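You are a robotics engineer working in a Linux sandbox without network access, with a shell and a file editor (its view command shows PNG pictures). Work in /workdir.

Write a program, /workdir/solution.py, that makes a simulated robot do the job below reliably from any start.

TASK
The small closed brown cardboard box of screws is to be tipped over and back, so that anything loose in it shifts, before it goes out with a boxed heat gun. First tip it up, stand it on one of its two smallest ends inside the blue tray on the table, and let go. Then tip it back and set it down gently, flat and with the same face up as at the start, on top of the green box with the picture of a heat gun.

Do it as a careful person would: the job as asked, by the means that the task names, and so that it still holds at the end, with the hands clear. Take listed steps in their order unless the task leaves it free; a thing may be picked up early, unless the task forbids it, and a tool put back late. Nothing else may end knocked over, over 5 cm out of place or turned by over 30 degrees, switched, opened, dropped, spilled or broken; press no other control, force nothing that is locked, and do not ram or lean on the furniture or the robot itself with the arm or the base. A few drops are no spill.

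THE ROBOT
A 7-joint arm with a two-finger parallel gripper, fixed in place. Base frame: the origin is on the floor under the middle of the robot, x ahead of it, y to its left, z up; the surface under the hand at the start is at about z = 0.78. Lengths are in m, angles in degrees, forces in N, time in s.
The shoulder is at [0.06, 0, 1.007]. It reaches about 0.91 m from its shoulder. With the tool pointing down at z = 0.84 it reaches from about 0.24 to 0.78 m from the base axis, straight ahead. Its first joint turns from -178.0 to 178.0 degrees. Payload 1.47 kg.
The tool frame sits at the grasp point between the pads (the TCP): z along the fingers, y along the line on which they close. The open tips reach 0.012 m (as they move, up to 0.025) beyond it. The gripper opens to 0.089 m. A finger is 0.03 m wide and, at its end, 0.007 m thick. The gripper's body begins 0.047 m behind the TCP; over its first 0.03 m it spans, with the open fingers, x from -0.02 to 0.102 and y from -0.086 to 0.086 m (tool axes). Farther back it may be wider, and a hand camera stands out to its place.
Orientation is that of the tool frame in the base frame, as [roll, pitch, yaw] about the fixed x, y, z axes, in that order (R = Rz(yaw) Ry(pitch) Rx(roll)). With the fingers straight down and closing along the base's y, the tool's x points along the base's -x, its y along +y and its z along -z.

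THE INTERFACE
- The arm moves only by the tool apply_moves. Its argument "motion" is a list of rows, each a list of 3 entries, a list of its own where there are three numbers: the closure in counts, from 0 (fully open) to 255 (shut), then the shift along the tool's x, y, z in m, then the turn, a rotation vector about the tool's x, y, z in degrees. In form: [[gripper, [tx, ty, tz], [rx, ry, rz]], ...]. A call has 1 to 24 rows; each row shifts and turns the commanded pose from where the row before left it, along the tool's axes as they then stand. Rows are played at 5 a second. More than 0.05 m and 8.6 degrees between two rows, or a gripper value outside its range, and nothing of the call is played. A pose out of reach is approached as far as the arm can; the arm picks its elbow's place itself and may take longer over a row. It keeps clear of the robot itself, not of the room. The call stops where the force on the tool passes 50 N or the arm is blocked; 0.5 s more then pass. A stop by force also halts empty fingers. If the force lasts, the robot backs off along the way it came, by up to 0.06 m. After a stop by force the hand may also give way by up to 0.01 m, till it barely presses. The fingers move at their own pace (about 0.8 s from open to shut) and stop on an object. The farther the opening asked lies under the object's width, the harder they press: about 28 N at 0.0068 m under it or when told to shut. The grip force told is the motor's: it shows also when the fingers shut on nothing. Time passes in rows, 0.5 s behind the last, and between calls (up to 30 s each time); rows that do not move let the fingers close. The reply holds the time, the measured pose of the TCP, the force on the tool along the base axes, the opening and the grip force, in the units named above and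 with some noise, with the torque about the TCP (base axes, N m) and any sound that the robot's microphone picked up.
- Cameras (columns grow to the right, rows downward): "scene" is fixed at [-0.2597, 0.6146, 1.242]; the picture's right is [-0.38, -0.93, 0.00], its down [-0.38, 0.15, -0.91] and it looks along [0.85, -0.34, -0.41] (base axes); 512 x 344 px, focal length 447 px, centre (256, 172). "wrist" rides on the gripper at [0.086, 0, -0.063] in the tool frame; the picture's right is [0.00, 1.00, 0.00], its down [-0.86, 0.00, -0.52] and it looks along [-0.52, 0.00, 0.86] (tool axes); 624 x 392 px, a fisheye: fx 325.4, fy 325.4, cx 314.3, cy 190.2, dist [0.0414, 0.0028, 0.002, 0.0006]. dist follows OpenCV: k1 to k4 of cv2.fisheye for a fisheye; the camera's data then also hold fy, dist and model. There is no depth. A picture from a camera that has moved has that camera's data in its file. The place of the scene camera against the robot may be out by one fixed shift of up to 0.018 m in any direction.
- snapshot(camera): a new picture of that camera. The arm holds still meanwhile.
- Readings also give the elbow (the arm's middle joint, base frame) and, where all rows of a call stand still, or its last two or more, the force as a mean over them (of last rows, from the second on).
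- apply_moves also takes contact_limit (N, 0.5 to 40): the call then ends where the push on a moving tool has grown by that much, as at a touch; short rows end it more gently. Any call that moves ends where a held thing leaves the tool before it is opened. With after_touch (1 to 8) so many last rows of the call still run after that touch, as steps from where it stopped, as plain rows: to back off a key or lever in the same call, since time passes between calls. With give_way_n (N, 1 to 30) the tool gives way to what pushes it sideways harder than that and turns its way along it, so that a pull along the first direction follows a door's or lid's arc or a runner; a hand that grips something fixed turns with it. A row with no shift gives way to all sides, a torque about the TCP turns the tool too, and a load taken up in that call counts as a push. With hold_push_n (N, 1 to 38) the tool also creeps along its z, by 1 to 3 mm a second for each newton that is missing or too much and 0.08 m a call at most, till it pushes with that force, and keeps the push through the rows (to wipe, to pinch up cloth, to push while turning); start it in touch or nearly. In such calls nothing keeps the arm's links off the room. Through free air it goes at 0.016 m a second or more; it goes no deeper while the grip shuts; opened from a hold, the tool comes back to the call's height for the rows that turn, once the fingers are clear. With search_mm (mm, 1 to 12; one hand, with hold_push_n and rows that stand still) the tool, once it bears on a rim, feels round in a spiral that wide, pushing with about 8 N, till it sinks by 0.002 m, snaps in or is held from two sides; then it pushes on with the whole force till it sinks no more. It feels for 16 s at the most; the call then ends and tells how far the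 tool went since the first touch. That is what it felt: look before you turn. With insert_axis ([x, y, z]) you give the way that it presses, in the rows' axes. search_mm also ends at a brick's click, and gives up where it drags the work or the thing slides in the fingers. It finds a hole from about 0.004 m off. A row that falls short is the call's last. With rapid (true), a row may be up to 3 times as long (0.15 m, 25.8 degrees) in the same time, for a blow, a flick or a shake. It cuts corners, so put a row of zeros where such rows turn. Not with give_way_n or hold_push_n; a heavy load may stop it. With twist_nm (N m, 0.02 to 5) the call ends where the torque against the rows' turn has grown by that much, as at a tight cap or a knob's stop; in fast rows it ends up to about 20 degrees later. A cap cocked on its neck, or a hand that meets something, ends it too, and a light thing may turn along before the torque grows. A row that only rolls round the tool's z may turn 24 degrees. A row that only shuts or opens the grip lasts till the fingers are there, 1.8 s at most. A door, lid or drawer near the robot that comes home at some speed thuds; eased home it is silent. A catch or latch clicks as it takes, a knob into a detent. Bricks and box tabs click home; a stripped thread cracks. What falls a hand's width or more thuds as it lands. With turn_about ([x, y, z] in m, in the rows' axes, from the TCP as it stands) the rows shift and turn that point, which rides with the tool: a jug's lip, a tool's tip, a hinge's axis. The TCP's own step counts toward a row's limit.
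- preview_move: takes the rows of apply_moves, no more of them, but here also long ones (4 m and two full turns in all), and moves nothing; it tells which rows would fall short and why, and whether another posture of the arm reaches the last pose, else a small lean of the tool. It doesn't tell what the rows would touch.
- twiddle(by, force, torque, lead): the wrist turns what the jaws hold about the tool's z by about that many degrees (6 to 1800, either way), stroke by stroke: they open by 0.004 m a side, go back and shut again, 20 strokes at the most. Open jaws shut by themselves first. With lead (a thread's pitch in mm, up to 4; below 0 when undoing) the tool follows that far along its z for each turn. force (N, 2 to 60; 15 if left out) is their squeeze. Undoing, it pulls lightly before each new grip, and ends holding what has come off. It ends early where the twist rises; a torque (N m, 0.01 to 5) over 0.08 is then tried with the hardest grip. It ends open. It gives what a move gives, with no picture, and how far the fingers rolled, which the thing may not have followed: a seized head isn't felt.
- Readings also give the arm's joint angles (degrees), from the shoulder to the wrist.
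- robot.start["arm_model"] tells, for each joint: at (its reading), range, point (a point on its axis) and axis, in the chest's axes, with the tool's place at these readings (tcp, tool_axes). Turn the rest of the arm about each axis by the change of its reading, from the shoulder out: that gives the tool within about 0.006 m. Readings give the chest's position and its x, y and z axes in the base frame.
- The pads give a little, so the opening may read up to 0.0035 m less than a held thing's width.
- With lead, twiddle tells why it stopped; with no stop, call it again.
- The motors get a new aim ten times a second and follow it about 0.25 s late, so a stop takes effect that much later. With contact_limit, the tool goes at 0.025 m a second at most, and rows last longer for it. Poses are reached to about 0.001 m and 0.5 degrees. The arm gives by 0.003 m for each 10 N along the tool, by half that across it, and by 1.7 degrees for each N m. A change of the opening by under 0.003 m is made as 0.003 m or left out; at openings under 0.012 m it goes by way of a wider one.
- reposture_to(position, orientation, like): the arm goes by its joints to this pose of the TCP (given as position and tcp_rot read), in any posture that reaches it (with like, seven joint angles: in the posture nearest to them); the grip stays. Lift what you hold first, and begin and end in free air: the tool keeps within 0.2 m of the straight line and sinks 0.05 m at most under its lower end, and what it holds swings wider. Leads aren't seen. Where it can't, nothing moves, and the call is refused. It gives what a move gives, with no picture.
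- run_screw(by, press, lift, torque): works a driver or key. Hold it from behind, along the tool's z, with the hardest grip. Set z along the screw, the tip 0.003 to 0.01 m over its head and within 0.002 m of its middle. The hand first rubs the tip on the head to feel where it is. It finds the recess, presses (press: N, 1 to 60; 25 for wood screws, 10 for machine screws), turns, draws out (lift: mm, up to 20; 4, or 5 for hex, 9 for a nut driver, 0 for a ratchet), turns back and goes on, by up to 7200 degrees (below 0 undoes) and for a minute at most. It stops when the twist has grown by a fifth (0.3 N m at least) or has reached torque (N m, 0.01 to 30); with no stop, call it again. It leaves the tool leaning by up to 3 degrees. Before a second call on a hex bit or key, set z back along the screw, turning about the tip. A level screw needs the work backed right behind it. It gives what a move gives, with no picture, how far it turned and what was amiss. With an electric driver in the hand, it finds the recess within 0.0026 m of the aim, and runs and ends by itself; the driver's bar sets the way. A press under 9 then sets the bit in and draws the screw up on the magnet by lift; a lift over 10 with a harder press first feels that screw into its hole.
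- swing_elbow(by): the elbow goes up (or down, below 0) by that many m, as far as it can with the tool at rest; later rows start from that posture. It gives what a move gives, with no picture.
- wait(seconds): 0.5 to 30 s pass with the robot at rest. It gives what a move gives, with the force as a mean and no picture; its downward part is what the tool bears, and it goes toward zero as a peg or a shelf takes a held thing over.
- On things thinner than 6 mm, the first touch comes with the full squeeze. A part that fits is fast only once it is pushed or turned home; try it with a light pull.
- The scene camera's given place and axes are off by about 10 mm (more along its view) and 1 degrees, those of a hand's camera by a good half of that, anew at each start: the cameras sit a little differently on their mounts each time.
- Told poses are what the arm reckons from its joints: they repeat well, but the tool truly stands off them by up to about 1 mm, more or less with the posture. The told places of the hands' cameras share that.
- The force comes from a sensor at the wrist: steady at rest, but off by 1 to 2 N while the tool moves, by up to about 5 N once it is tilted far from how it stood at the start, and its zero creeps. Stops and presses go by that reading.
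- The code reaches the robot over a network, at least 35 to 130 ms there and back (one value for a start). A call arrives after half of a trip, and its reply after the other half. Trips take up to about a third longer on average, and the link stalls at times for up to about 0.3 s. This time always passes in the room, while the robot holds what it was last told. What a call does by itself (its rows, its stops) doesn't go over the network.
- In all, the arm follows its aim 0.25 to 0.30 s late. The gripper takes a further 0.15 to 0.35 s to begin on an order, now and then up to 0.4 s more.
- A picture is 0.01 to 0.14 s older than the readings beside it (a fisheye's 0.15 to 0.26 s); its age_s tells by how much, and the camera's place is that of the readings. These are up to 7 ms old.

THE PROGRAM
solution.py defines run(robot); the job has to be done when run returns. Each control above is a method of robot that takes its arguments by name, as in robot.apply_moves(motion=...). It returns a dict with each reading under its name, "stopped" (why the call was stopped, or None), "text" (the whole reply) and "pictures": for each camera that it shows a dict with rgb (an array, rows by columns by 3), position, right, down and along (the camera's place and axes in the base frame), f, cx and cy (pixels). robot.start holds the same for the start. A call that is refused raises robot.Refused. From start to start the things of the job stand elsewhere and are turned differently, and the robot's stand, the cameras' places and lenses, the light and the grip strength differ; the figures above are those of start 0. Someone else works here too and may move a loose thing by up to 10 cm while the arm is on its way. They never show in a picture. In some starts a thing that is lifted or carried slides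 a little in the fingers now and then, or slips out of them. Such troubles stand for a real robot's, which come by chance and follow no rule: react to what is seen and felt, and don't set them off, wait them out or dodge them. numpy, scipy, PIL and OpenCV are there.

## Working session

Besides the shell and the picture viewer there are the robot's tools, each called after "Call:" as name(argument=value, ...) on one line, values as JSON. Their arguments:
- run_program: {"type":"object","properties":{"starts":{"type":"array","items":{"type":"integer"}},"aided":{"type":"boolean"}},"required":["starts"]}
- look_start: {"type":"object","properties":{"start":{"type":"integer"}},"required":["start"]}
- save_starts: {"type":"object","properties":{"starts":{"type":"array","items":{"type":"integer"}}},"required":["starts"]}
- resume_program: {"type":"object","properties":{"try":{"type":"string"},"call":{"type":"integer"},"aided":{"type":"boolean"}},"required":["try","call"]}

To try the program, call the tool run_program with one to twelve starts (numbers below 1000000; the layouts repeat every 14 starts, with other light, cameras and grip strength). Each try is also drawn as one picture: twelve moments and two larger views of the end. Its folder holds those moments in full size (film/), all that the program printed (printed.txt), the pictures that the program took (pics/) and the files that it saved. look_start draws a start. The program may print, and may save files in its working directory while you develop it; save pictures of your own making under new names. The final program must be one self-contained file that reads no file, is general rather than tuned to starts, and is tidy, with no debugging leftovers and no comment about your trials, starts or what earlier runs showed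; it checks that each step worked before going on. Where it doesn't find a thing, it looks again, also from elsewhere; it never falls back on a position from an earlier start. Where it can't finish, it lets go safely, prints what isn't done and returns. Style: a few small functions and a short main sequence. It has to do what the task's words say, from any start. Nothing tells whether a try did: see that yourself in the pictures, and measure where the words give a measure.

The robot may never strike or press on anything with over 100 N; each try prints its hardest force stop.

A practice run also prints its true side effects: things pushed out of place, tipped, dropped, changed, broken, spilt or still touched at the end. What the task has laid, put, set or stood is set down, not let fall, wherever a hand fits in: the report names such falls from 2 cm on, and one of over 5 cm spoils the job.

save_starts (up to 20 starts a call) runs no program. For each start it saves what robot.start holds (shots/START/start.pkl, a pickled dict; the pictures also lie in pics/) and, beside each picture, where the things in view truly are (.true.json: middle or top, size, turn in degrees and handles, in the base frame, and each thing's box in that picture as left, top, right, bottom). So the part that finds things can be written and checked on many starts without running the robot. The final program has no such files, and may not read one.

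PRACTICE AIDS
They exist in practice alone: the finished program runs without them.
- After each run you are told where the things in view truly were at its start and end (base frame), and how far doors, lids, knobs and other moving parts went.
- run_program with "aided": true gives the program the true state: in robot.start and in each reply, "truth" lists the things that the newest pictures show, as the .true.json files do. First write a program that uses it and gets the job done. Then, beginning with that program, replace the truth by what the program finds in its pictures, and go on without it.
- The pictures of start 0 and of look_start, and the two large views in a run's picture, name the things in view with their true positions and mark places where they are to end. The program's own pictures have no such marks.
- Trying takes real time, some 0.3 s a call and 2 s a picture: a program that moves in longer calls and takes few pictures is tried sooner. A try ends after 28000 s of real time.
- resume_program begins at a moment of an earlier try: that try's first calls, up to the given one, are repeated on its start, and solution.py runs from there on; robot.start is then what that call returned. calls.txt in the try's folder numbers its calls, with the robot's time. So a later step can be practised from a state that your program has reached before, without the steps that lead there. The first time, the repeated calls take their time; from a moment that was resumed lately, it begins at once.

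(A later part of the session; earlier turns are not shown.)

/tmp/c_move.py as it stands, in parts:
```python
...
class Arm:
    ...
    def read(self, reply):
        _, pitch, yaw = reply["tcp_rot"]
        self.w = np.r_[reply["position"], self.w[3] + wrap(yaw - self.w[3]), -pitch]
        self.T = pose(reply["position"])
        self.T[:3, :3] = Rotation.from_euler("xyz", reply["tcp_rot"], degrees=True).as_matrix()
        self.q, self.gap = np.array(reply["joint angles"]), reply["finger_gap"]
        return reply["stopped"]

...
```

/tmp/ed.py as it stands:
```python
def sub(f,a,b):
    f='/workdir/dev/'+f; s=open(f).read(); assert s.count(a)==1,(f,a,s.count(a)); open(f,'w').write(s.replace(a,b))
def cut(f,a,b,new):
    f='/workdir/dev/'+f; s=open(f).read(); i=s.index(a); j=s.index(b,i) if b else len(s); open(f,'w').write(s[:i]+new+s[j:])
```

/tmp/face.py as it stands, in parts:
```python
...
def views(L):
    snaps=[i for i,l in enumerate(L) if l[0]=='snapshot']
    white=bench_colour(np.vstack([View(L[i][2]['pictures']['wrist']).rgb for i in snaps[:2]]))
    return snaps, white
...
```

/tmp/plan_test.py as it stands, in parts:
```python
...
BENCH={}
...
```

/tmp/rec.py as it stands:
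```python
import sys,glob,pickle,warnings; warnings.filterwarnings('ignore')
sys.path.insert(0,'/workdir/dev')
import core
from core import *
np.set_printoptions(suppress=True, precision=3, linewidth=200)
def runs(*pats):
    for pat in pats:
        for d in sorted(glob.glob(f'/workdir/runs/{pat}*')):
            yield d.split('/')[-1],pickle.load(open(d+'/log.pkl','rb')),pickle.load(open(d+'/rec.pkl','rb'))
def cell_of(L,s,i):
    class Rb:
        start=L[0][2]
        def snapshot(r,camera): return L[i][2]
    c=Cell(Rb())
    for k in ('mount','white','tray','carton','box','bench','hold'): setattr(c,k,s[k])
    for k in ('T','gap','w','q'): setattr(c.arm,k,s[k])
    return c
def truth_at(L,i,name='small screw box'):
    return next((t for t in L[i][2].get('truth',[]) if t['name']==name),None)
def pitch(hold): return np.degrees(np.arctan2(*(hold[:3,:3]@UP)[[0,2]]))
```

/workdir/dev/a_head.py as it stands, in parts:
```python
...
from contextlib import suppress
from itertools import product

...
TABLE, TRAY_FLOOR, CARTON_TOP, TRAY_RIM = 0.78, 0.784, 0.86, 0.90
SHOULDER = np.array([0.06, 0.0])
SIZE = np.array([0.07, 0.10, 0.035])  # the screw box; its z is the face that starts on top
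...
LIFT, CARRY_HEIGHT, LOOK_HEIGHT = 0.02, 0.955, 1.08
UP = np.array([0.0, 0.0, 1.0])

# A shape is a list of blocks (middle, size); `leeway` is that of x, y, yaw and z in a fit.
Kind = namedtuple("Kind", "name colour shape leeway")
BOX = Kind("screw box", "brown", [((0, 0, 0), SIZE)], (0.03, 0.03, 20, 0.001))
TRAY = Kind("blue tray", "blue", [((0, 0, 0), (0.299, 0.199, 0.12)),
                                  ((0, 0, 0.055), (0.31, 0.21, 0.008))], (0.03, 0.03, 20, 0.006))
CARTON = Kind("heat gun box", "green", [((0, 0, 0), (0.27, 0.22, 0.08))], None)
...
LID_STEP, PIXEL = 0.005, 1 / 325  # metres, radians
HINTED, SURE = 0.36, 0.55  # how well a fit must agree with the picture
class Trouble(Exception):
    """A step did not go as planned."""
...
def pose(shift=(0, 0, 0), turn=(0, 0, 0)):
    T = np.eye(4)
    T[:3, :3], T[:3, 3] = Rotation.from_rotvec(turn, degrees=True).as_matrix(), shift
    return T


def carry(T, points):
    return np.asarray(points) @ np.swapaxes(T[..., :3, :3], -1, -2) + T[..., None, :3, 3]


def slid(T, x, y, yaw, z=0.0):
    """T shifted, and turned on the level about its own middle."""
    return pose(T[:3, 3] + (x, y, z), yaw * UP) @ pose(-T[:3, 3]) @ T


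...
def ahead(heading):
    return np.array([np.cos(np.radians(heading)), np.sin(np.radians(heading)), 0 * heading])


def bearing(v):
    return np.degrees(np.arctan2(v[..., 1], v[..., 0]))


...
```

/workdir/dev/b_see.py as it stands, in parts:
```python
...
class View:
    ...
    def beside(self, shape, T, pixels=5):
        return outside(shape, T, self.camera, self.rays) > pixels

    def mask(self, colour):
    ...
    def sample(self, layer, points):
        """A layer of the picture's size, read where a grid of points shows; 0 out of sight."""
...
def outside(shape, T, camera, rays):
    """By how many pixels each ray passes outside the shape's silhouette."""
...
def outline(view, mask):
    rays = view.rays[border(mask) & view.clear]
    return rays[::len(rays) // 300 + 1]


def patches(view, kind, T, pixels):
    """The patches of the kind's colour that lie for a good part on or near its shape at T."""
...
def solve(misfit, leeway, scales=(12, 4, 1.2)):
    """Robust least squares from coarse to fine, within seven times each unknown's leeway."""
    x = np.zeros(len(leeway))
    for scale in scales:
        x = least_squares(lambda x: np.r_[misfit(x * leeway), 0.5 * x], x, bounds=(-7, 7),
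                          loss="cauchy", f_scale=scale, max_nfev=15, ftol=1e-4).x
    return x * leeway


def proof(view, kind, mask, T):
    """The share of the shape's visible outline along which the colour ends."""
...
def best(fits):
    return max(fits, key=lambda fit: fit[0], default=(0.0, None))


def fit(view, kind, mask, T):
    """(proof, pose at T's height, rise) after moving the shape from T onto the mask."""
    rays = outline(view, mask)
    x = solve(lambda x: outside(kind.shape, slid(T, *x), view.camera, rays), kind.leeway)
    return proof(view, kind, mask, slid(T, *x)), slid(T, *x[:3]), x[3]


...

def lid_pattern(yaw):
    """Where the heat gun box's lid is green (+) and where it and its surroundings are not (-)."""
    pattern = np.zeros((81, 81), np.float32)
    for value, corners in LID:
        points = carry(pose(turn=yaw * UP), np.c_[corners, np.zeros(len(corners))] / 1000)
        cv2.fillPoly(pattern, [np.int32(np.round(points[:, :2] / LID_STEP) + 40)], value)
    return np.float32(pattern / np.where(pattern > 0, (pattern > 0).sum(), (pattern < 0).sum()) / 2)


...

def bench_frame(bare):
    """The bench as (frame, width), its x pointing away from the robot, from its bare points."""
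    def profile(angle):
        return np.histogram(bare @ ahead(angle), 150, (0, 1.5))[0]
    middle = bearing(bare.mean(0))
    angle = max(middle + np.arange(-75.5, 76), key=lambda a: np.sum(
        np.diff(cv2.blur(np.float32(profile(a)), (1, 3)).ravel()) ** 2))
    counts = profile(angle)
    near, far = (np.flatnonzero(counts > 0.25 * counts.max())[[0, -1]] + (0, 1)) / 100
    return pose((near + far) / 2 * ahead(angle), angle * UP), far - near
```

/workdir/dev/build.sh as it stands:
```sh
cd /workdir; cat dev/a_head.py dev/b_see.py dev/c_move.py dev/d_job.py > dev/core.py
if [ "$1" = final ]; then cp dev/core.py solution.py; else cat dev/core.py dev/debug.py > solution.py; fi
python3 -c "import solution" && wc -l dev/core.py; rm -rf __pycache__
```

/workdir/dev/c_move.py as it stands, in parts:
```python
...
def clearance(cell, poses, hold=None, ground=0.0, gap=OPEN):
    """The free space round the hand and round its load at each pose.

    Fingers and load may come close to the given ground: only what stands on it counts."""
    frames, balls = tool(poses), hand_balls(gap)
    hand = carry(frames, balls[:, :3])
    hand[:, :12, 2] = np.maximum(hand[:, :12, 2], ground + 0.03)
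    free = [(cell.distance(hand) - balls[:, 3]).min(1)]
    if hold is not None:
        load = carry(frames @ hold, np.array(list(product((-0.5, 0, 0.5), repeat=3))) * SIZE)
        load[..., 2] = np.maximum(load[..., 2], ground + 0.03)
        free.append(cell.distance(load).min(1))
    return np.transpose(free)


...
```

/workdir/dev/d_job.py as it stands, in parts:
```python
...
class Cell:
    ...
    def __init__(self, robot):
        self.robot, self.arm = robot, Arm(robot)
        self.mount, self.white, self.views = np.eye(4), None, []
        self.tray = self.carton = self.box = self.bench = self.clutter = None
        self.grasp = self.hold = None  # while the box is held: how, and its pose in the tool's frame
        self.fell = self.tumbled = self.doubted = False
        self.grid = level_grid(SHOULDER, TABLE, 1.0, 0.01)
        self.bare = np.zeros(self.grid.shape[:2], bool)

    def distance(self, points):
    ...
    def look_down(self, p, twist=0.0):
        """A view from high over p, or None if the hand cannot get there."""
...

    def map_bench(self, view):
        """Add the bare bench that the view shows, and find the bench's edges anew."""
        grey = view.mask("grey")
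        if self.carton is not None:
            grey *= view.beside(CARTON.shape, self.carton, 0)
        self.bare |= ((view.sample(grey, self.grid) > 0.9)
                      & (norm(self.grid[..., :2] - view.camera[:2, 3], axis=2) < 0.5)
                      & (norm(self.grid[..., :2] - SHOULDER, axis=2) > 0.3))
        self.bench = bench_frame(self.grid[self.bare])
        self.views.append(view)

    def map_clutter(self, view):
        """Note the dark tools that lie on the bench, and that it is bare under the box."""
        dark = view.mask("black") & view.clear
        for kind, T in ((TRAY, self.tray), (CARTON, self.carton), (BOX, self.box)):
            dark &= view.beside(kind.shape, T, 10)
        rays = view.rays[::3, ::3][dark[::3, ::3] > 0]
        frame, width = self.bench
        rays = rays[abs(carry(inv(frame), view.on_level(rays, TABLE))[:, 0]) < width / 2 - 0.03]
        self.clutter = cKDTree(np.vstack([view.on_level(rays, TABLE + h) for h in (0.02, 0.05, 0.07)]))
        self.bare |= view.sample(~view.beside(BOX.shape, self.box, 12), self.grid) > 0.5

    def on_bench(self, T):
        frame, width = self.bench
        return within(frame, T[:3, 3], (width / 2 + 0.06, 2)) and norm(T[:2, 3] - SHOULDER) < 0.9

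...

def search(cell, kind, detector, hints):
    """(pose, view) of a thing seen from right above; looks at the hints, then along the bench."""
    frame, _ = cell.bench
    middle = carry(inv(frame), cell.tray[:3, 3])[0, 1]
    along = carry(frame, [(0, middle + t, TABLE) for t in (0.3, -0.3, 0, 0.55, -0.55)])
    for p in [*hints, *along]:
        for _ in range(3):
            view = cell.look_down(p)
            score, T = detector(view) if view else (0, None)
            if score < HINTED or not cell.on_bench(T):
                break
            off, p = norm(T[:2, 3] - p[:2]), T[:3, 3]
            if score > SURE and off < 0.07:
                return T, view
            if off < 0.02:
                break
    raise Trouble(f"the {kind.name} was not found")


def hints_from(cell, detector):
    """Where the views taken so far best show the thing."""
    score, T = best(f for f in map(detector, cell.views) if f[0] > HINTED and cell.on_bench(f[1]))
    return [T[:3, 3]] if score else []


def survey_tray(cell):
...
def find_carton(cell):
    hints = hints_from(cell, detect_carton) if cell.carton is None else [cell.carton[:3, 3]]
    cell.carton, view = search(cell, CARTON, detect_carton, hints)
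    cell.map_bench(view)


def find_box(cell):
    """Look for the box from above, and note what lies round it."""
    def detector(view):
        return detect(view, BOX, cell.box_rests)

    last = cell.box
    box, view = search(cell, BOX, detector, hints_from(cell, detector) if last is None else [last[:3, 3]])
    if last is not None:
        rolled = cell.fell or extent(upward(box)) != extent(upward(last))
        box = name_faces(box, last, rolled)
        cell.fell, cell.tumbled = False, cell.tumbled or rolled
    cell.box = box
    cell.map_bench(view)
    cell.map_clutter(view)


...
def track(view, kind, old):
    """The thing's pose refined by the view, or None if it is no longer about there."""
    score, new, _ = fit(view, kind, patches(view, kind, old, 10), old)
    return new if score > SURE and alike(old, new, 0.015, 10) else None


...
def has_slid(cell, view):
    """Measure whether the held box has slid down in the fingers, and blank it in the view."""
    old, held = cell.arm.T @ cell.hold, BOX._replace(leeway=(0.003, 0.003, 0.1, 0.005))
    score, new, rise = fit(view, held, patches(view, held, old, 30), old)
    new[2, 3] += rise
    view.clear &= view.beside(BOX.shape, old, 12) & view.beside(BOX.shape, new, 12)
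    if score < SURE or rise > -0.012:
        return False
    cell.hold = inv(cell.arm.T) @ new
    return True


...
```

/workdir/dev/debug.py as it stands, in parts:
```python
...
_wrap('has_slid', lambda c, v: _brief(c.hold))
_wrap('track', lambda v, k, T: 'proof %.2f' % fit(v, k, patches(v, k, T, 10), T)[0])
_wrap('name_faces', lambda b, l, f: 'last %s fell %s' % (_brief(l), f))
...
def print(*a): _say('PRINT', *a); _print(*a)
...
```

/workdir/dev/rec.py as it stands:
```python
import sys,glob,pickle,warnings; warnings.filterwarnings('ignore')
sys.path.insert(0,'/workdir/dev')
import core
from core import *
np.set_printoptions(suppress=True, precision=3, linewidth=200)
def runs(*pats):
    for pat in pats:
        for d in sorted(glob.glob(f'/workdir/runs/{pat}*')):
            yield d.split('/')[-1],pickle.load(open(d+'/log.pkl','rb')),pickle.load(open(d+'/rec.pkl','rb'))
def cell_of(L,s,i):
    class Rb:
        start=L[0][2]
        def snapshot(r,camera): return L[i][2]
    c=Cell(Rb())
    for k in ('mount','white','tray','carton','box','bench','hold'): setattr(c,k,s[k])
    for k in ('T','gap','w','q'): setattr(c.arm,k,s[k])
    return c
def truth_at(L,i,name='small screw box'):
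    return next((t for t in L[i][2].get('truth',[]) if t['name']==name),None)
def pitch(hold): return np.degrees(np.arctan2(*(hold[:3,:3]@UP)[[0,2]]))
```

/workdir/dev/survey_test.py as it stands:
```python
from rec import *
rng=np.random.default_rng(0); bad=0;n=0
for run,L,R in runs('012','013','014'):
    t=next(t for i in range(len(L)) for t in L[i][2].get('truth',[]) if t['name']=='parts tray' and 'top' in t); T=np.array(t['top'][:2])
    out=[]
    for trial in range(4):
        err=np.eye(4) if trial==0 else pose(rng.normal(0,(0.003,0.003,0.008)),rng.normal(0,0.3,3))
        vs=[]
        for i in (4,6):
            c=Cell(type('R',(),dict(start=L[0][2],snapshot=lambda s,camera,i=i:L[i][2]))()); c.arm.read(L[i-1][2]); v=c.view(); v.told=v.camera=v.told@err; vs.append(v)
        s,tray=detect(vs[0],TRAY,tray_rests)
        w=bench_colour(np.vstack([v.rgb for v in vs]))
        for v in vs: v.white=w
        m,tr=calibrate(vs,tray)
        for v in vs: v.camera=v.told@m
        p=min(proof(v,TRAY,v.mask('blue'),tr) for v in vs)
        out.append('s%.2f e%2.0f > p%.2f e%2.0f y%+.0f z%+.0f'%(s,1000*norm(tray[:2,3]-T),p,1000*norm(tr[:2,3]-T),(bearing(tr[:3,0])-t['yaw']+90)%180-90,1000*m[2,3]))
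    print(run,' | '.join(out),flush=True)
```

```bash
cd /workdir/dev; export OMP_NUM_THREADS=1; python3 - <<'E'
from ed import *
sub('a_head.py','UP = np.array([0.0, 0.0, 1.0])\n','UP = np.array([0.0, 0.0, 1.0])\nCUBE = np.array(list(product((-0.5, 0, 0.5), repeat=3)))\n')
sub('c_move.py','np.array(list(product((-0.5, 0, 0.5), repeat=3))) * SIZE','CUBE * SIZE')
sub('b_see.py','''np.r_[misfit(x * leeway), 0.5 * x], x, bounds=(-7, 7),
                          loss="cauchy", f_scale=scale, max_nfev=15, ftol=1e-4).x''','''np.r_[misfit(x * leeway), np.repeat(x, 8)], x, bounds=(-7, 7),
                          loss="cauchy", f_scale=scale, max_nfev=15, ftol=1e-4).x''')
cut('b_see.py','def fit(view','def lid_pattern','''def fit(view, kind, mask, T, leeway):
    """(proof, pose at T's height, rise) after moving the shape from T onto the mask."""
    rays = outline(view, mask)
    x = solve(lambda x: outside(kind.shape, slid(T, *x), view.camera, rays), leeway)
    return proof(view, kind, mask, slid(T, *x)), slid(T, *x[:3]), x[3]


def detect(view, kind, rests):
    """The best (proof, pose) in the view; rests(view, ray) tells how a thing there may lie."""
    count, labels, stats, _ = cv2.connectedComponentsWithStats(view.mask(kind.colour))
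    size, fits = kind.shape[0][1], []
    for k in [k for k in range(1, count) if stats[k, 4] > 80]:
        for rest, yaw in product(rests(view, view.rays[labels == k].mean(0)), range(0, 180, 36)):
            area = stats[k, 4] * (PIXEL * norm(rest[:3, 3] - view.camera[:3, 3])) ** 2
            if 0.1 < area / np.prod(sorted(size)[1:]) < 4:
                score, T, _ = fit(view, kind, np.uint8(labels == k), slid(rest, 0, 0, yaw), kind.leeway)
                in_sight = view.sample(1, carry(T, CUBE * size)[None]).mean()
                fits.append((score * min(1, 0.2 + in_sight), T))
    return best(fits)


''')
cut('b_see.py','def bench_frame',None,'''def bench_frame(points, votes):
    """The bench as (frame, width): the strip with the most votes, x pointing away from the robot."""
    strips = []
    for angle in bearing(points[votes > 0].mean(0)) + np.arange(-75, 76):
        total = np.cumsum(np.histogram(points @ ahead(angle), 150, (0, 1.5), weights=votes)[0])
        far = np.argmax(total - np.minimum.accumulate(total))
        near = far - np.argmin(total[far::-1])
        frame = pose((near + far + 2) / 200 * ahead(angle), angle * UP)
        strips.append((total[far] - total[near], (frame, (far - near) / 100)))
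    return best(strips)[1]


''')
sub('d_job.py','        self.bare = np.zeros(self.grid.shape[:2], bool)\n','        self.seen, self.bare = np.zeros((2, *self.grid.shape[:2]), bool)\n')
cut('d_job.py','    def map_bench','    def map_clutter','''    def map_bench(self, view):
        """Add the bare bench that the view shows, and find the bench's edges anew."""
        unhidden = view.beside(TRAY.shape, self.tray)
        if self.carton is not None:
            unhidden &= view.beside(CARTON.shape, self.carton)
        seen = ((view.sample(unhidden, self.grid) > 0.9)
                & (norm(self.grid[..., :2] - view.camera[:2, 3], axis=2) < 0.5)
                & (norm(self.grid[..., :2] - SHOULDER, axis=2) > 0.3))
        self.seen |= seen
        self.bare |= seen & (view.sample(view.mask("grey"), self.grid) > 0.9)
        self.bench = bench_frame(self.grid[self.seen], self.bare[self.seen] - 0.2)
        self.views.append(view)

''')
cut('d_job.py','def search(','def hints_from','''def search(cell, kind, detector, hints):
    """(pose, view) of a thing seen from right above; looks at the hints, then along the bench."""
    def along_bench():
        for far in (0.3, -0.3, 0, 0.55, -0.55):
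            frame, _ = cell.bench
            yield carry(frame, (0, carry(inv(frame), cell.tray[:3, 3])[0, 1] + far, TABLE))[0]

    for p in chain(hints, along_bench()):
        for _ in range(3):
            view = cell.look_down(p)
            if view is None:
                break
            cell.map_bench(view)
            score, T = detector(view)
            if score < HINTED or not cell.on_bench(T):
                break
            off, p = norm(T[:2, 3] - p[:2]), T[:3, 3]
            if score > SURE and off < 0.07:
                return T, view
            if off < 0.02:
                break
    raise Trouble(f"the {kind.name} was not found")


''')
sub('a_head.py','from itertools import product','from itertools import chain, product')
sub('d_job.py','''    cell.carton, view = search(cell, CARTON, detect_carton, hints)
    cell.map_bench(view)
''','''    cell.carton, _ = search(cell, CARTON, detect_carton, hints)
''')
sub('d_job.py','''    cell.box = box
    cell.map_bench(view)
''','''    cell.box = box
''')
sub('d_job.py','patches(view, kind, old, 10), old)','patches(view, kind, old, 10), old, (0.004, 0.004, 2, 0.001))')
sub('d_job.py','''    old, held = cell.arm.T @ cell.hold, BOX._replace(leeway=(0.003, 0.003, 0.1, 0.005))
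    score, new, rise = fit(view, held, patches(view, held, old, 30), old)
''','''    old = cell.arm.T @ cell.hold
    score, new, rise = fit(view, BOX, patches(view, BOX, old, 30), old, (0.003, 0.003, 0.1, 0.008))
''')
sub('debug.py',"fit(v, k, patches(v, k, T, 10), T)[0]","fit(v, k, patches(v, k, T, 10), T, (0.004, 0.004, 2, 0.001))[0]")
E
cd ..; sh dev/build.sh; cd dev; cat > bench_test.py <<'E'
from rec import *
import plan_test
for run,L,R in runs(*sys.argv[1:]):
    a=R[-1][1]; k=int(run.split('start')[1])%14
    if norm(a['mount'][:3,3])>0.05: continue
    snaps=[i for i in range(len(L)) if L[i][0]=='snapshot' and abs(L[i-1][2]['position'][2]-1.08)<0.01][:5]; out=[]
    c0=cell_of(L,a,0); c0.carton=None
    for n,i in enumerate(snaps):
        c=cell_of(L,a,i); c.arm.read(L[i-1][2]); c0.map_bench(c.view())
        if n==2: c0.carton=a['carton']
        f,w=c0.bench; y=carry(inv(pose(turn=45*UP)),a['tray'][:3,3])[0,1]; ty=carry(inv(f),a['tray'][:3,3])[0,1]
        e=carry(inv(pose(turn=45*UP))@f,[(-w/2,ty,0),(w/2,ty,0)])[:,0]
        if n: out.append('a%2.0f n%+4.0f f%+4.0f'%(bearing(f[:3,0]),*(1000*(e-plan_test.BENCH[k]-(-.19,.19)))))
    print(run,' | '.join(out),flush=True)
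E
python3 bench_test.py 013 014 015
```

```text
1069 dev/core.py
013_start12 a45 n  +0 f  +0 | a45 n  +0 f  +0 | a45 n  +0 f  +0 | a45 n  -0 f +10
013_start26 a46 n -10 f  -0 | a46 n -11 f  -1 | a45 n -10 f  +0 | a45 n -10 f  -0
013_start4 a47 n  -7 f  +2 | a45 n  -5 f  -5 | a45 n  -6 f  -6 | a45 n  -4 f  +6
013_start7 a45 n  +0 f  +0 | a45 n  +1 f  +1 | a45 n  -1 f  +9
014_start60 a45 n  -5 f  -5 | a45 n  -5 f  -5 | a45 n  -5 f  -5
014_start61 a46 n  +1 f  +1 | a46 n  +1 f  +1 | a45 n  +0 f  +0 | a45 n  +0 f  +0
014_start62 a46 n  +2 f +12 | a46 n  -7 f  +3 | a45 n  -5 f  +5 | a45 n  -4 f  +6
014_start63 a45 n  -9 f  +1 | a46 n -12 f  +8 | a44 n  -8 f  +2
014_start64 a44 n -16 f -16 | a44 n -16 f -16 | a44 n -16 f -16 | a44 n -26 f -16
014_start65 a46 n  -1 f  -2 | a46 n  -2 f  -2 | a45 n  -4 f  -4 | a45 n  -6 f  +4
014_start67 a45 n  +5 f  +5 | a45 n  -5 f  +5 | a45 n  -5 f  +5 | a44 n  -4 f  +6
014_start68 a44 n  -9 f  +1 | a45 n  +0 f  +0 | a44 n -10 f  +0
014_start69 a45 n -10 f  +0 | a45 n -10 f  +0 | a44 n -10 f  +0 | a45 n -10 f  +0
014_start70 a46 n -19 f  -9 | a45 n -19 f  -9 | a44 n -21 f -11 | a46 n -19 f  -9
014_start71 a45 n  +1 f  +1 | a45 n  +0 f  +0 | a45 n  +0 f  +0 | a45 n  -1 f  -1
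015_start66 a45 n  -5 f  -5 | a46 n  -3 f  -3 | a45 n  -4 f  -4 | a45 n  -6 f  -6
015_start72 a47 n  +0 f +10 | a45 n  +4 f +24 | a44 n  +3 f +23 | a45 n  +5 f +35
015_start73 a44 n  -1 f  +9 | a45 n  -0 f +10 | a45 n  -1 f  +9 | a45 n  -0 f +10
015_start74 a45 n  -5 f  +5 | a45 n  -5 f  -5 | a45 n  -4 f  -4 | a45 n  -5 f  -5
015_start75 a44 n  -1 f  -1 | a45 n  -1 f  -1 | a44 n  -1 f  -1 | a45 n  -1 f  +9
015_start76 a45 n  +5 f +15 | a45 n  +6 f  +6 | a45 n  +6 f  +6 | a45 n  +5 f  +5
015_start77 a44 n  -8 f  -8 | a45 n  -1 f  -1 | a45 n -10 f  +0 | a45 n  -9 f  +1
015_start78 a46 n -13 f -13 | a46 n -14 f -14 | a45 n -14 f -14
015_start79 a47 n  +2 f +21 | a45 n  +6 f +16 | a45 n  +5 f  +5 | a45 n  +4 f  +4
015_start80 a44 n  -7 f  -7 | a45 n  -5 f  -5 | a45 n  -6 f  -6 | a45 n  -5 f  -5
015_start81 a45 n  +5 f  +5 | a45 n  +6 f  +6 | a45 n  -5 f  +5 | a45 n  -5 f  +5
015_start82 a46 n  -1 f  -1 | a44 n  +0 f +20 | a45 n -10 f +20
```

```bash
cd /workdir/dev; export OMP_NUM_THREADS=1; python3 box_test.py 012_start7 013 014 015; python3 survey_test.py | cut -c1-90
```

```text
012_start7 47 stays True s0.94 moved 2 e6 z0.940 t-37
012_start7 52 stays True s0.61 moved 6 e7 z0.862 t-38
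014_start70 63 find: no truth 0.9699829816818237
014_start70 98 find: no truth 0.9661675095558167
015_start74 50 stays True s0.93 moved 1 e7 z0.940 t-37
015_start74 52 stays True s0.93 moved 7 e7 z0.940 t-37
015_start76 155 find s0.00 e83 [0.415, 0.497, 0.834] 90
015_start76 175 find s0.00 e85 [0.415, 0.497, 0.834] 90
015_start79 105 stays True s0.63 moved 5 e4 z0.808 t-30
find 86 score [0.    0.952 0.968] err [ 2.016  4.683 84.862] before [1.823 4.492 5.293]
stays 263 score [0.611 0.854 0.948] err [2.107 4.654 7.295] before [2.102 4.625 7.462]
012_start26 s0.97 e 7 > p0.97 e 3 y+1 z+8 | s0.97 e 7 > p0.97 e 3 y+1 z+3 | s0.97 e 5 > p0
012_start4 s0.97 e 1 > p0.96 e 3 y+0 z+10 | s0.97 e 2 > p0.96 e 3 y-0 z+12 | s0.96 e 4 > p
012_start5 s0.94 e 4 > p0.96 e 2 y-0 z-4 | s0.94 e 9 > p0.96 e 1 y-1 z-10 | s0.94 e 4 > p0
012_start6 s0.96 e 2 > p0.96 e 1 y-0 z+8 | s0.96 e 7 > p0.96 e 1 y-0 z+5 | s0.95 e 4 > p0.
012_start7 s0.96 e 5 > p0.96 e 1 y+1 z-4 | s0.96 e 6 > p0.95 e 1 y+0 z-19 | s0.96 e 4 > p0
013_start12 s0.97 e10 > p0.97 e 1 y+0 z+0 | s0.96 e16 > p0.97 e 1 y+0 z+4 | s0.96 e10 > p0
013_start26 s0.97 e 7 > p0.97 e 3 y+1 z+8 | s0.97 e13 > p0.97 e 3 y+1 z+12 | s0.97 e 6 > p
013_start4 s0.97 e 1 > p0.97 e 2 y+0 z+10 | s0.96 e 8 > p0.96 e 2 y-0 z+15 | s0.97 e 5 > p
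013_start7 s0.96 e 5 > p0.96 e 1 y+1 z-5 | s0.96 e 5 > p0.96 e 1 y+0 z+11 | s0.96 e 3 > p0
014_start60 s0.97 e 4 > p0.97 e 2 y-0 z+11 | s0.97 e 2 > p0.97 e 2 y+0 z-4 | s0.97 e10 > p
014_start61 s0.96 e 1 > p0.96 e 0 y-0 z-2 | s0.96 e 3 > p0.96 e 0 y-0 z-6 | s0.96 e 6 > p0
014_start62 s0.95 e 3 > p0.95 e 2 y-0 z-18 | s0.96 e 7 > p0.95 e 2 y-0 z-13 | s0.95 e 1 > 
014_start63 s0.97 e 4 > p0.96 e 0 y-0 z-4 | s0.96 e 6 > p0.96 e 0 y+0 z+4 | s0.97 e 4 > p0
014_start64 s0.97 e 5 > p0.97 e 1 y-1 z+11 | s0.96 e14 > p0.97 e 1 y-1 z+25 | s0.97 e 5 > 
014_start65 s0.97 e 1 > p0.96 e 3 y+0 z+18 | s0.97 e 4 > p0.96 e 3 y+0 z+11 | s0.97 e10 > 
014_start66 s0.97 e 4 > p0.97 e 1 y-0 z+16 | s0.97 e12 > p0.97 e 1 y-0 z+22 | s0.97 e 2 > 
014_start67 s0.96 e 4 > p0.96 e 1 y+1 z-2 | s0.95 e 9 > p0.96 e 1 y+0 z+7 | s0.96 e 8 > p0
014_start68 s0.97 e 2 > p0.97 e 2 y-0 z-1 | s0.97 e 4 > p0.97 e 2 y+0 z-1 | s0.97 e 3 > p0
014_start69 s0.96 e 5 > p0.96 e 1 y-0 z-11 | s0.96 e 3 > p0.96 e 1 y+0 z-14 | s0.96 e 7 > 
014_start70 s0.96 e 9 > p0.96 e 2 y-0 z+1 | s0.96 e14 > p0.96 e 2 y-0 z+3 | s0.96 e11 > p0
014_start71 s0.96 e 8 > p0.96 e 2 y-0 z+2 | s0.96 e10 > p0.96 e 2 y-0 z-6 | s0.96 e 8 > p0
```

Call:
run_program(starts=[73,76,83,84,85,86,87,88,89,90,91,92], aided=true)

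```text
start 73: the program ran to its end; ended at 139 s after 63 calls; force stops 0; side effects: none; picture: runs/016_start73/film.png
truly, at the start (base frame, m): small screw box middle [0.246, 0.533, 0.797], turned 57.0 degrees; parts tray top [0.481, 0.39, 0.784], turned 22.0 degrees; sample heat gun box middle [0.695, 0.2, 0.82], turned -135.0 degrees; parts tray middle [0.481, 0.39, 0.84], turned 22.0 degrees
truly, at the end (base frame, m): small screw box middle [0.698, 0.201, 0.877], turned 78.0 degrees; sample heat gun box middle [0.695, 0.2, 0.82], turned -135.0 degrees; parts tray middle [0.481, 0.39, 0.84], turned 22.0 degrees; parts tray middle [0.907, -0.012, 0.84], turned -43.0 degrees; heat gun switch middle [0.973, 0.472, 0.816], slid to 0.0 (shut 0.0, open 0.016)
truly, parts that move: heat gun switch slides from 0 (shut) to 16 (open) mm: 0 at the start, 0 to 0 on the way, 0 at the end
Looking again: the screw box is not where it was.
Done: the screw box stood on end in the tray and now lies on the heat gun box.

start 76: the program ran to its end; ended at 465 s after 204 calls; force stops 0; side effects: none; picture: runs/016_start76/film.png
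truly, at the start (base frame, m): small screw box middle [0.126, 0.694, 0.797], turned -135.0 degrees; parts tray top [0.352, 0.547, 0.784], turned -61.0 degrees; sample heat gun box middle [0.529, 0.306, 0.82], turned -135.0 degrees; parts tray middle [0.352, 0.547, 0.84], turned -61.0 degrees
truly, at the end (base frame, m): small screw box middle [0.531, 0.311, 0.877], turned -86.0 degrees; sample heat gun box middle [0.529, 0.306, 0.82], turned -135.0 degrees; parts tray middle [0.354, 0.548, 0.84], turned -61.0 degrees; parts tray middle [0.741, 0.093, 0.84], turned -43.0 degrees
truly, parts that move: heat gun switch slides from 0 (shut) to 16 (open) mm: 0 at the start, 0 to 0 on the way, 0 at the end
Looking again: the screw box slipped out of the fingers.
Looking again: the screw box slipped out of the fingers.
Looking again: the screw box slipped out of the fingers.
Looking again: the screw box slipped out of the fingers.
Looking again: the screw box slipped out of the fingers.
Done: the screw box stood on end in the tray and now lies on the heat gun box.
It fell on the way, so which face is up was judged from how it rolled.

start 83: the program ran to its end; ended at 108 s after 50 calls; force stops 0; side effects: none; picture: runs/016_start83/film.png
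truly, at the start (base frame, m): small screw box middle [0.196, 0.554, 0.797], turned -66.0 degrees; parts tray top [0.341, 0.371, 0.784], turned -151.0 degrees; sample heat gun box middle [0.568, 0.196, 0.82], turned -135.0 degrees; parts tray middle [0.341, 0.371, 0.84], turned -151.0 degrees
truly, at the end (base frame, m): small screw box middle [0.555, 0.185, 0.877], turned -113.0 degrees; sample heat gun box middle [0.568, 0.196, 0.82], turned -135.0 degrees; parts tray middle [0.341, 0.371, 0.84], turned -151.0 degrees; parts tray middle [0.78, -0.016, 0.84], turned -43.0 degrees
truly, parts that move: heat gun switch slides from 0 (shut) to 16 (open) mm: 0 at the start, 0 to 0 on the way, 0 at the end
Done: the screw box stood on end in the tray and now lies on the heat gun box.

start 84: the program ran to its end; ended at 219 s after 102 calls; force stops 0; side effects: none; picture: runs/016_start84/film.png
truly, at the start (base frame, m): small screw box middle [0.291, 0.565, 0.797], turned 61.0 degrees; parts tray top [0.455, 0.348, 0.784], turned -152.0 degrees; sample heat gun box middle [0.66, 0.123, 0.82], turned 56.0 degrees; parts tray middle [0.455, 0.348, 0.84], turned -152.0 degrees
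truly, at the end (base frame, m): small screw box middle [0.636, 0.115, 0.877], turned 147.0 degrees; sample heat gun box middle [0.66, 0.123, 0.82], turned 56.0 degrees; parts tray middle [0.455, 0.348, 0.84], turned -152.0 degrees; parts tray middle [0.868, -0.104, 0.84], turned -43.0 degrees
truly, parts that move: heat gun switch slides from 0 (shut) to 16 (open) mm: 0 at the start, 0 to 0 on the way, 0 at the end
Looking again: the screw box is not where it was.
Looking again: the screw box slipped out of the fingers.
Done: the screw box stood on end in the tray and now lies on the heat gun box.
It fell on the way, so which face is up was judged from how it rolled.

start 85: the program ran to its end; ended at 326 s after 154 calls; force stops 0; side effects: none; picture: runs/016_start85/film.png
truly, at the start (base frame, m): small screw box middle [0.378, 0.542, 0.797], turned 6.0 degrees; sample heat gun box middle [0.75, 0.014, 0.82], turned -135.0 degrees; parts tray middle [0.47, 0.264, 0.84], turned -99.0 degrees
truly, at the end (base frame, m): small screw box middle [0.751, 0.017, 0.877], turned 121.0 degrees; sample heat gun box middle [0.75, 0.014, 0.82], turned -135.0 degrees; parts tray middle [0.962, -0.198, 0.84], turned -43.0 degrees; parts tray middle [0.47, 0.264, 0.84], turned -99.0 degrees
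truly, parts that move: heat gun switch slides from 0 (shut) to 16 (open) mm: 0 at the start, 0 to 0 on the way, 0 at the end
Looking again: the screw box slipped out of the fingers.
Looking again: the screw box slipped out of the fingers.
Looking again: the screw box slipped out of the fingers.
Looking again: the screw box slipped out of the fingers.
Looking again: the screw box slipped out of the fingers.
Done: the screw box stood on end in the tray and now lies on the heat gun box.
It fell on the way, so which face is up was judged from how it rolled.

start 86: the program ran to its end; ended at 200 s after 91 calls; force stops 0; side effects: tray was pushed out of place; box sample was pushed out of place; tray was pushed out of place; picture: runs/016_start86/film.png
truly, at the start (base frame, m): small screw box middle [0.211, 0.414, 0.797], turned -77.0 degrees; parts tray top [0.442, 0.203, 0.784], turned 60.0 degrees; sample heat gun box middle [0.605, -0.01, 0.82], turned 43.0 degrees; parts tray middle [0.442, 0.203, 0.84], turned 60.0 degrees
truly, at the end (base frame, m): small screw box middle [0.711, -0.153, 0.877], turned 62.0 degrees; sample heat gun box middle [0.741, -0.145, 0.82], turned 50.0 degrees; parts tray middle [0.985, -0.259, 0.84], turned -40.0 degrees
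Looking again: the place for the screw box is not where it was.
Looking again: the screw box slipped out of the fingers.
Done: the screw box stood on end in the tray and now lies on the heat gun box.
It fell on the way, so which face is up was judged from how it rolled.

start 87: the program ran to its end; ended at 137 s after 62 calls; force stops 0; side effects: none; picture: runs/016_start87/film.png
truly, at the start (base frame, m): small screw box middle [0.246, 0.533, 0.797], turned 57.0 degrees; parts tray top [0.481, 0.39, 0.784], turned 22.0 degrees; sample heat gun box middle [0.695, 0.2, 0.82], turned -135.0 degrees; parts tray middle [0.481, 0.39, 0.84], turned 22.0 degrees
truly, at the end (base frame, m): small screw box middle [0.684, 0.189, 0.877], turned 63.0 degrees; sample heat gun box middle [0.695, 0.2, 0.82], turned -135.0 degrees; parts tray middle [0.481, 0.39, 0.84], turned 22.0 degrees; parts tray middle [0.907, -0.012, 0.84], turned -43.0 degrees
truly, parts that move: heat gun switch slides from 0 (shut) to 16 (open) mm: 0 at the start, 0 to 0 on the way, 0 at the end
Looking again: the arm was stopped on its way.
Done: the screw box stood on end in the tray and now lies on the heat gun box.

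start 88: the program ran to its end; ended at 93 s after 44 calls; force stops 0; side effects: none; picture: runs/016_start88/film.png
truly, at the start (base frame, m): small screw box middle [0.133, 0.561, 0.797], turned -37.0 degrees; parts tray top [0.327, 0.463, 0.784], turned -129.0 degrees; sample heat gun box middle [0.549, 0.215, 0.82], turned -135.0 degrees; parts tray middle [0.327, 0.463, 0.84], turned -129.0 degrees
truly, at the end (base frame, m): small screw box middle [0.548, 0.214, 0.877], turned -96.0 degrees; sample heat gun box middle [0.549, 0.215, 0.82], turned -135.0 degrees; parts tray middle [0.327, 0.463, 0.84], turned -129.0 degrees; parts tray middle [0.761, 0.003, 0.84], turned -43.0 degrees
truly, parts that move: heat gun switch slides from 0 (shut) to 16 (open) mm: 0 at the start, 0 to 0 on the way, 0 at the end
Done: the screw box stood on end in the tray and now lies on the heat gun box.

start 89: the program ran to its end; ended at 261 s after 116 calls; force stops 0; side effects: tray was pushed out of place; box sample was pushed out of place; tray was pushed out of place; picture: runs/016_start89/film.png
truly, at the start (base frame, m): small screw box middle [0.207, 0.47, 0.797], turned 178.0 degrees; parts tray top [0.395, 0.26, 0.784], turned -97.0 degrees; sample heat gun box middle [0.675, -0.009, 0.82], turned -140.0 degrees; parts tray middle [0.395, 0.26, 0.84], turned -97.0 degrees
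truly, at the end (base frame, m): small screw box middle [0.772, -0.148, 0.877], turned 79.0 degrees; sample heat gun box middle [0.795, -0.143, 0.82], turned -125.0 degrees; parts tray middle [0.686, 0.069, 0.84], turned -125.0 degrees; parts tray middle [1.019, -0.276, 0.84], turned -35.0 degrees
truly, parts that move: heat gun switch slides from 0 (shut) to 16 (open) mm: 0 at the start, 0 to 0 on the way, 0 at the end
Looking again: the screw box is not where it was.
Looking again: the screw box slipped out of the fingers.
Looking again: the place for the screw box is not where it was.
Done: the screw box stood on end in the tray and now lies on the heat gun box.
It fell on the way, so which face is up was judged from how it rolled.

start 90: the program ran to its end; ended at 147 s after 71 calls; force stops 0; side effects: none; picture: runs/016_start90/film.png
truly, at the start (base frame, m): small screw box middle [0.126, 0.694, 0.797], turned -135.0 degrees; parts tray top [0.352, 0.547, 0.784], turned -61.0 degrees; sample heat gun box middle [0.529, 0.306, 0.82], turned -135.0 degrees; parts tray middle [0.741, 0.093, 0.84], turned -43.0 degrees
truly, at the end (base frame, m): small screw box middle [0.541, 0.295, 0.877], turned -161.0 degrees; parts tray top [0.352, 0.547, 0.784], turned -61.0 degrees; sample heat gun box middle [0.529, 0.306, 0.82], turned -135.0 degrees; parts tray middle [0.742, 0.093, 0.84], turned -43.0 degrees; parts tray middle [0.352, 0.547, 0.84], turned -61.0 degrees
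truly, parts that move: heat gun switch slides from 0 (shut) to 16 (open) mm: 0 at the start, 0 to 0 on the way, 0 at the end
Done: the screw box stood on end in the tray and now lies on the heat gun box.

start 91: the program ran to its end; ended at 129 s after 62 calls; force stops 0; side effects: none; picture: runs/016_start91/film.png
truly, at the start (base frame, m): small screw box middle [0.088, 0.591, 0.797], turned -135.0 degrees; sample heat gun box middle [0.491, 0.202, 0.82], turned -135.0 degrees; parts tray middle [0.228, 0.414, 0.84], turned -107.0 degrees
truly, at the end (base frame, m): small screw box middle [0.478, 0.213, 0.877], turned 70.0 degrees; sample heat gun box middle [0.491, 0.202, 0.82], turned -135.0 degrees; parts tray middle [0.228, 0.414, 0.84], turned -107.0 degrees; parts tray middle [0.703, -0.01, 0.84], turned -43.0 degrees
truly, parts that move: heat gun switch slides from 0 (shut) to 16 (open) mm: 0 at the start, 0 to 0 on the way, 0 at the end
Done: the screw box stood on end in the tray and now lies on the heat gun box.

start 92: the program ran to its end; ended at 97 s after 44 calls; force stops 0; side effects: none; picture: runs/016_start92/film.png
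truly, at the start (base frame, m): small screw box middle [0.144, 0.499, 0.797], turned -71.0 degrees; parts tray top [0.416, 0.327, 0.784], turned -39.0 degrees; sample heat gun box middle [0.562, 0.067, 0.82], turned -135.0 degrees; parts tray middle [0.416, 0.327, 0.84], turned -39.0 degrees
truly, at the end (base frame, m): small screw box middle [0.557, 0.041, 0.877], turned -112.0 degrees; sample heat gun box middle [0.562, 0.067, 0.82], turned -135.0 degrees; parts tray middle [0.416, 0.327, 0.84], turned -39.0 degrees; parts tray middle [0.774, -0.145, 0.84], turned -43.0 degrees
truly, parts that move: heat gun switch slides from 0 (shut) to 16 (open) mm: 0 at the start, 0 to 0 on the way, 0 at the end
Done: the screw box stood on end in the tray and now lies on the heat gun box.
```

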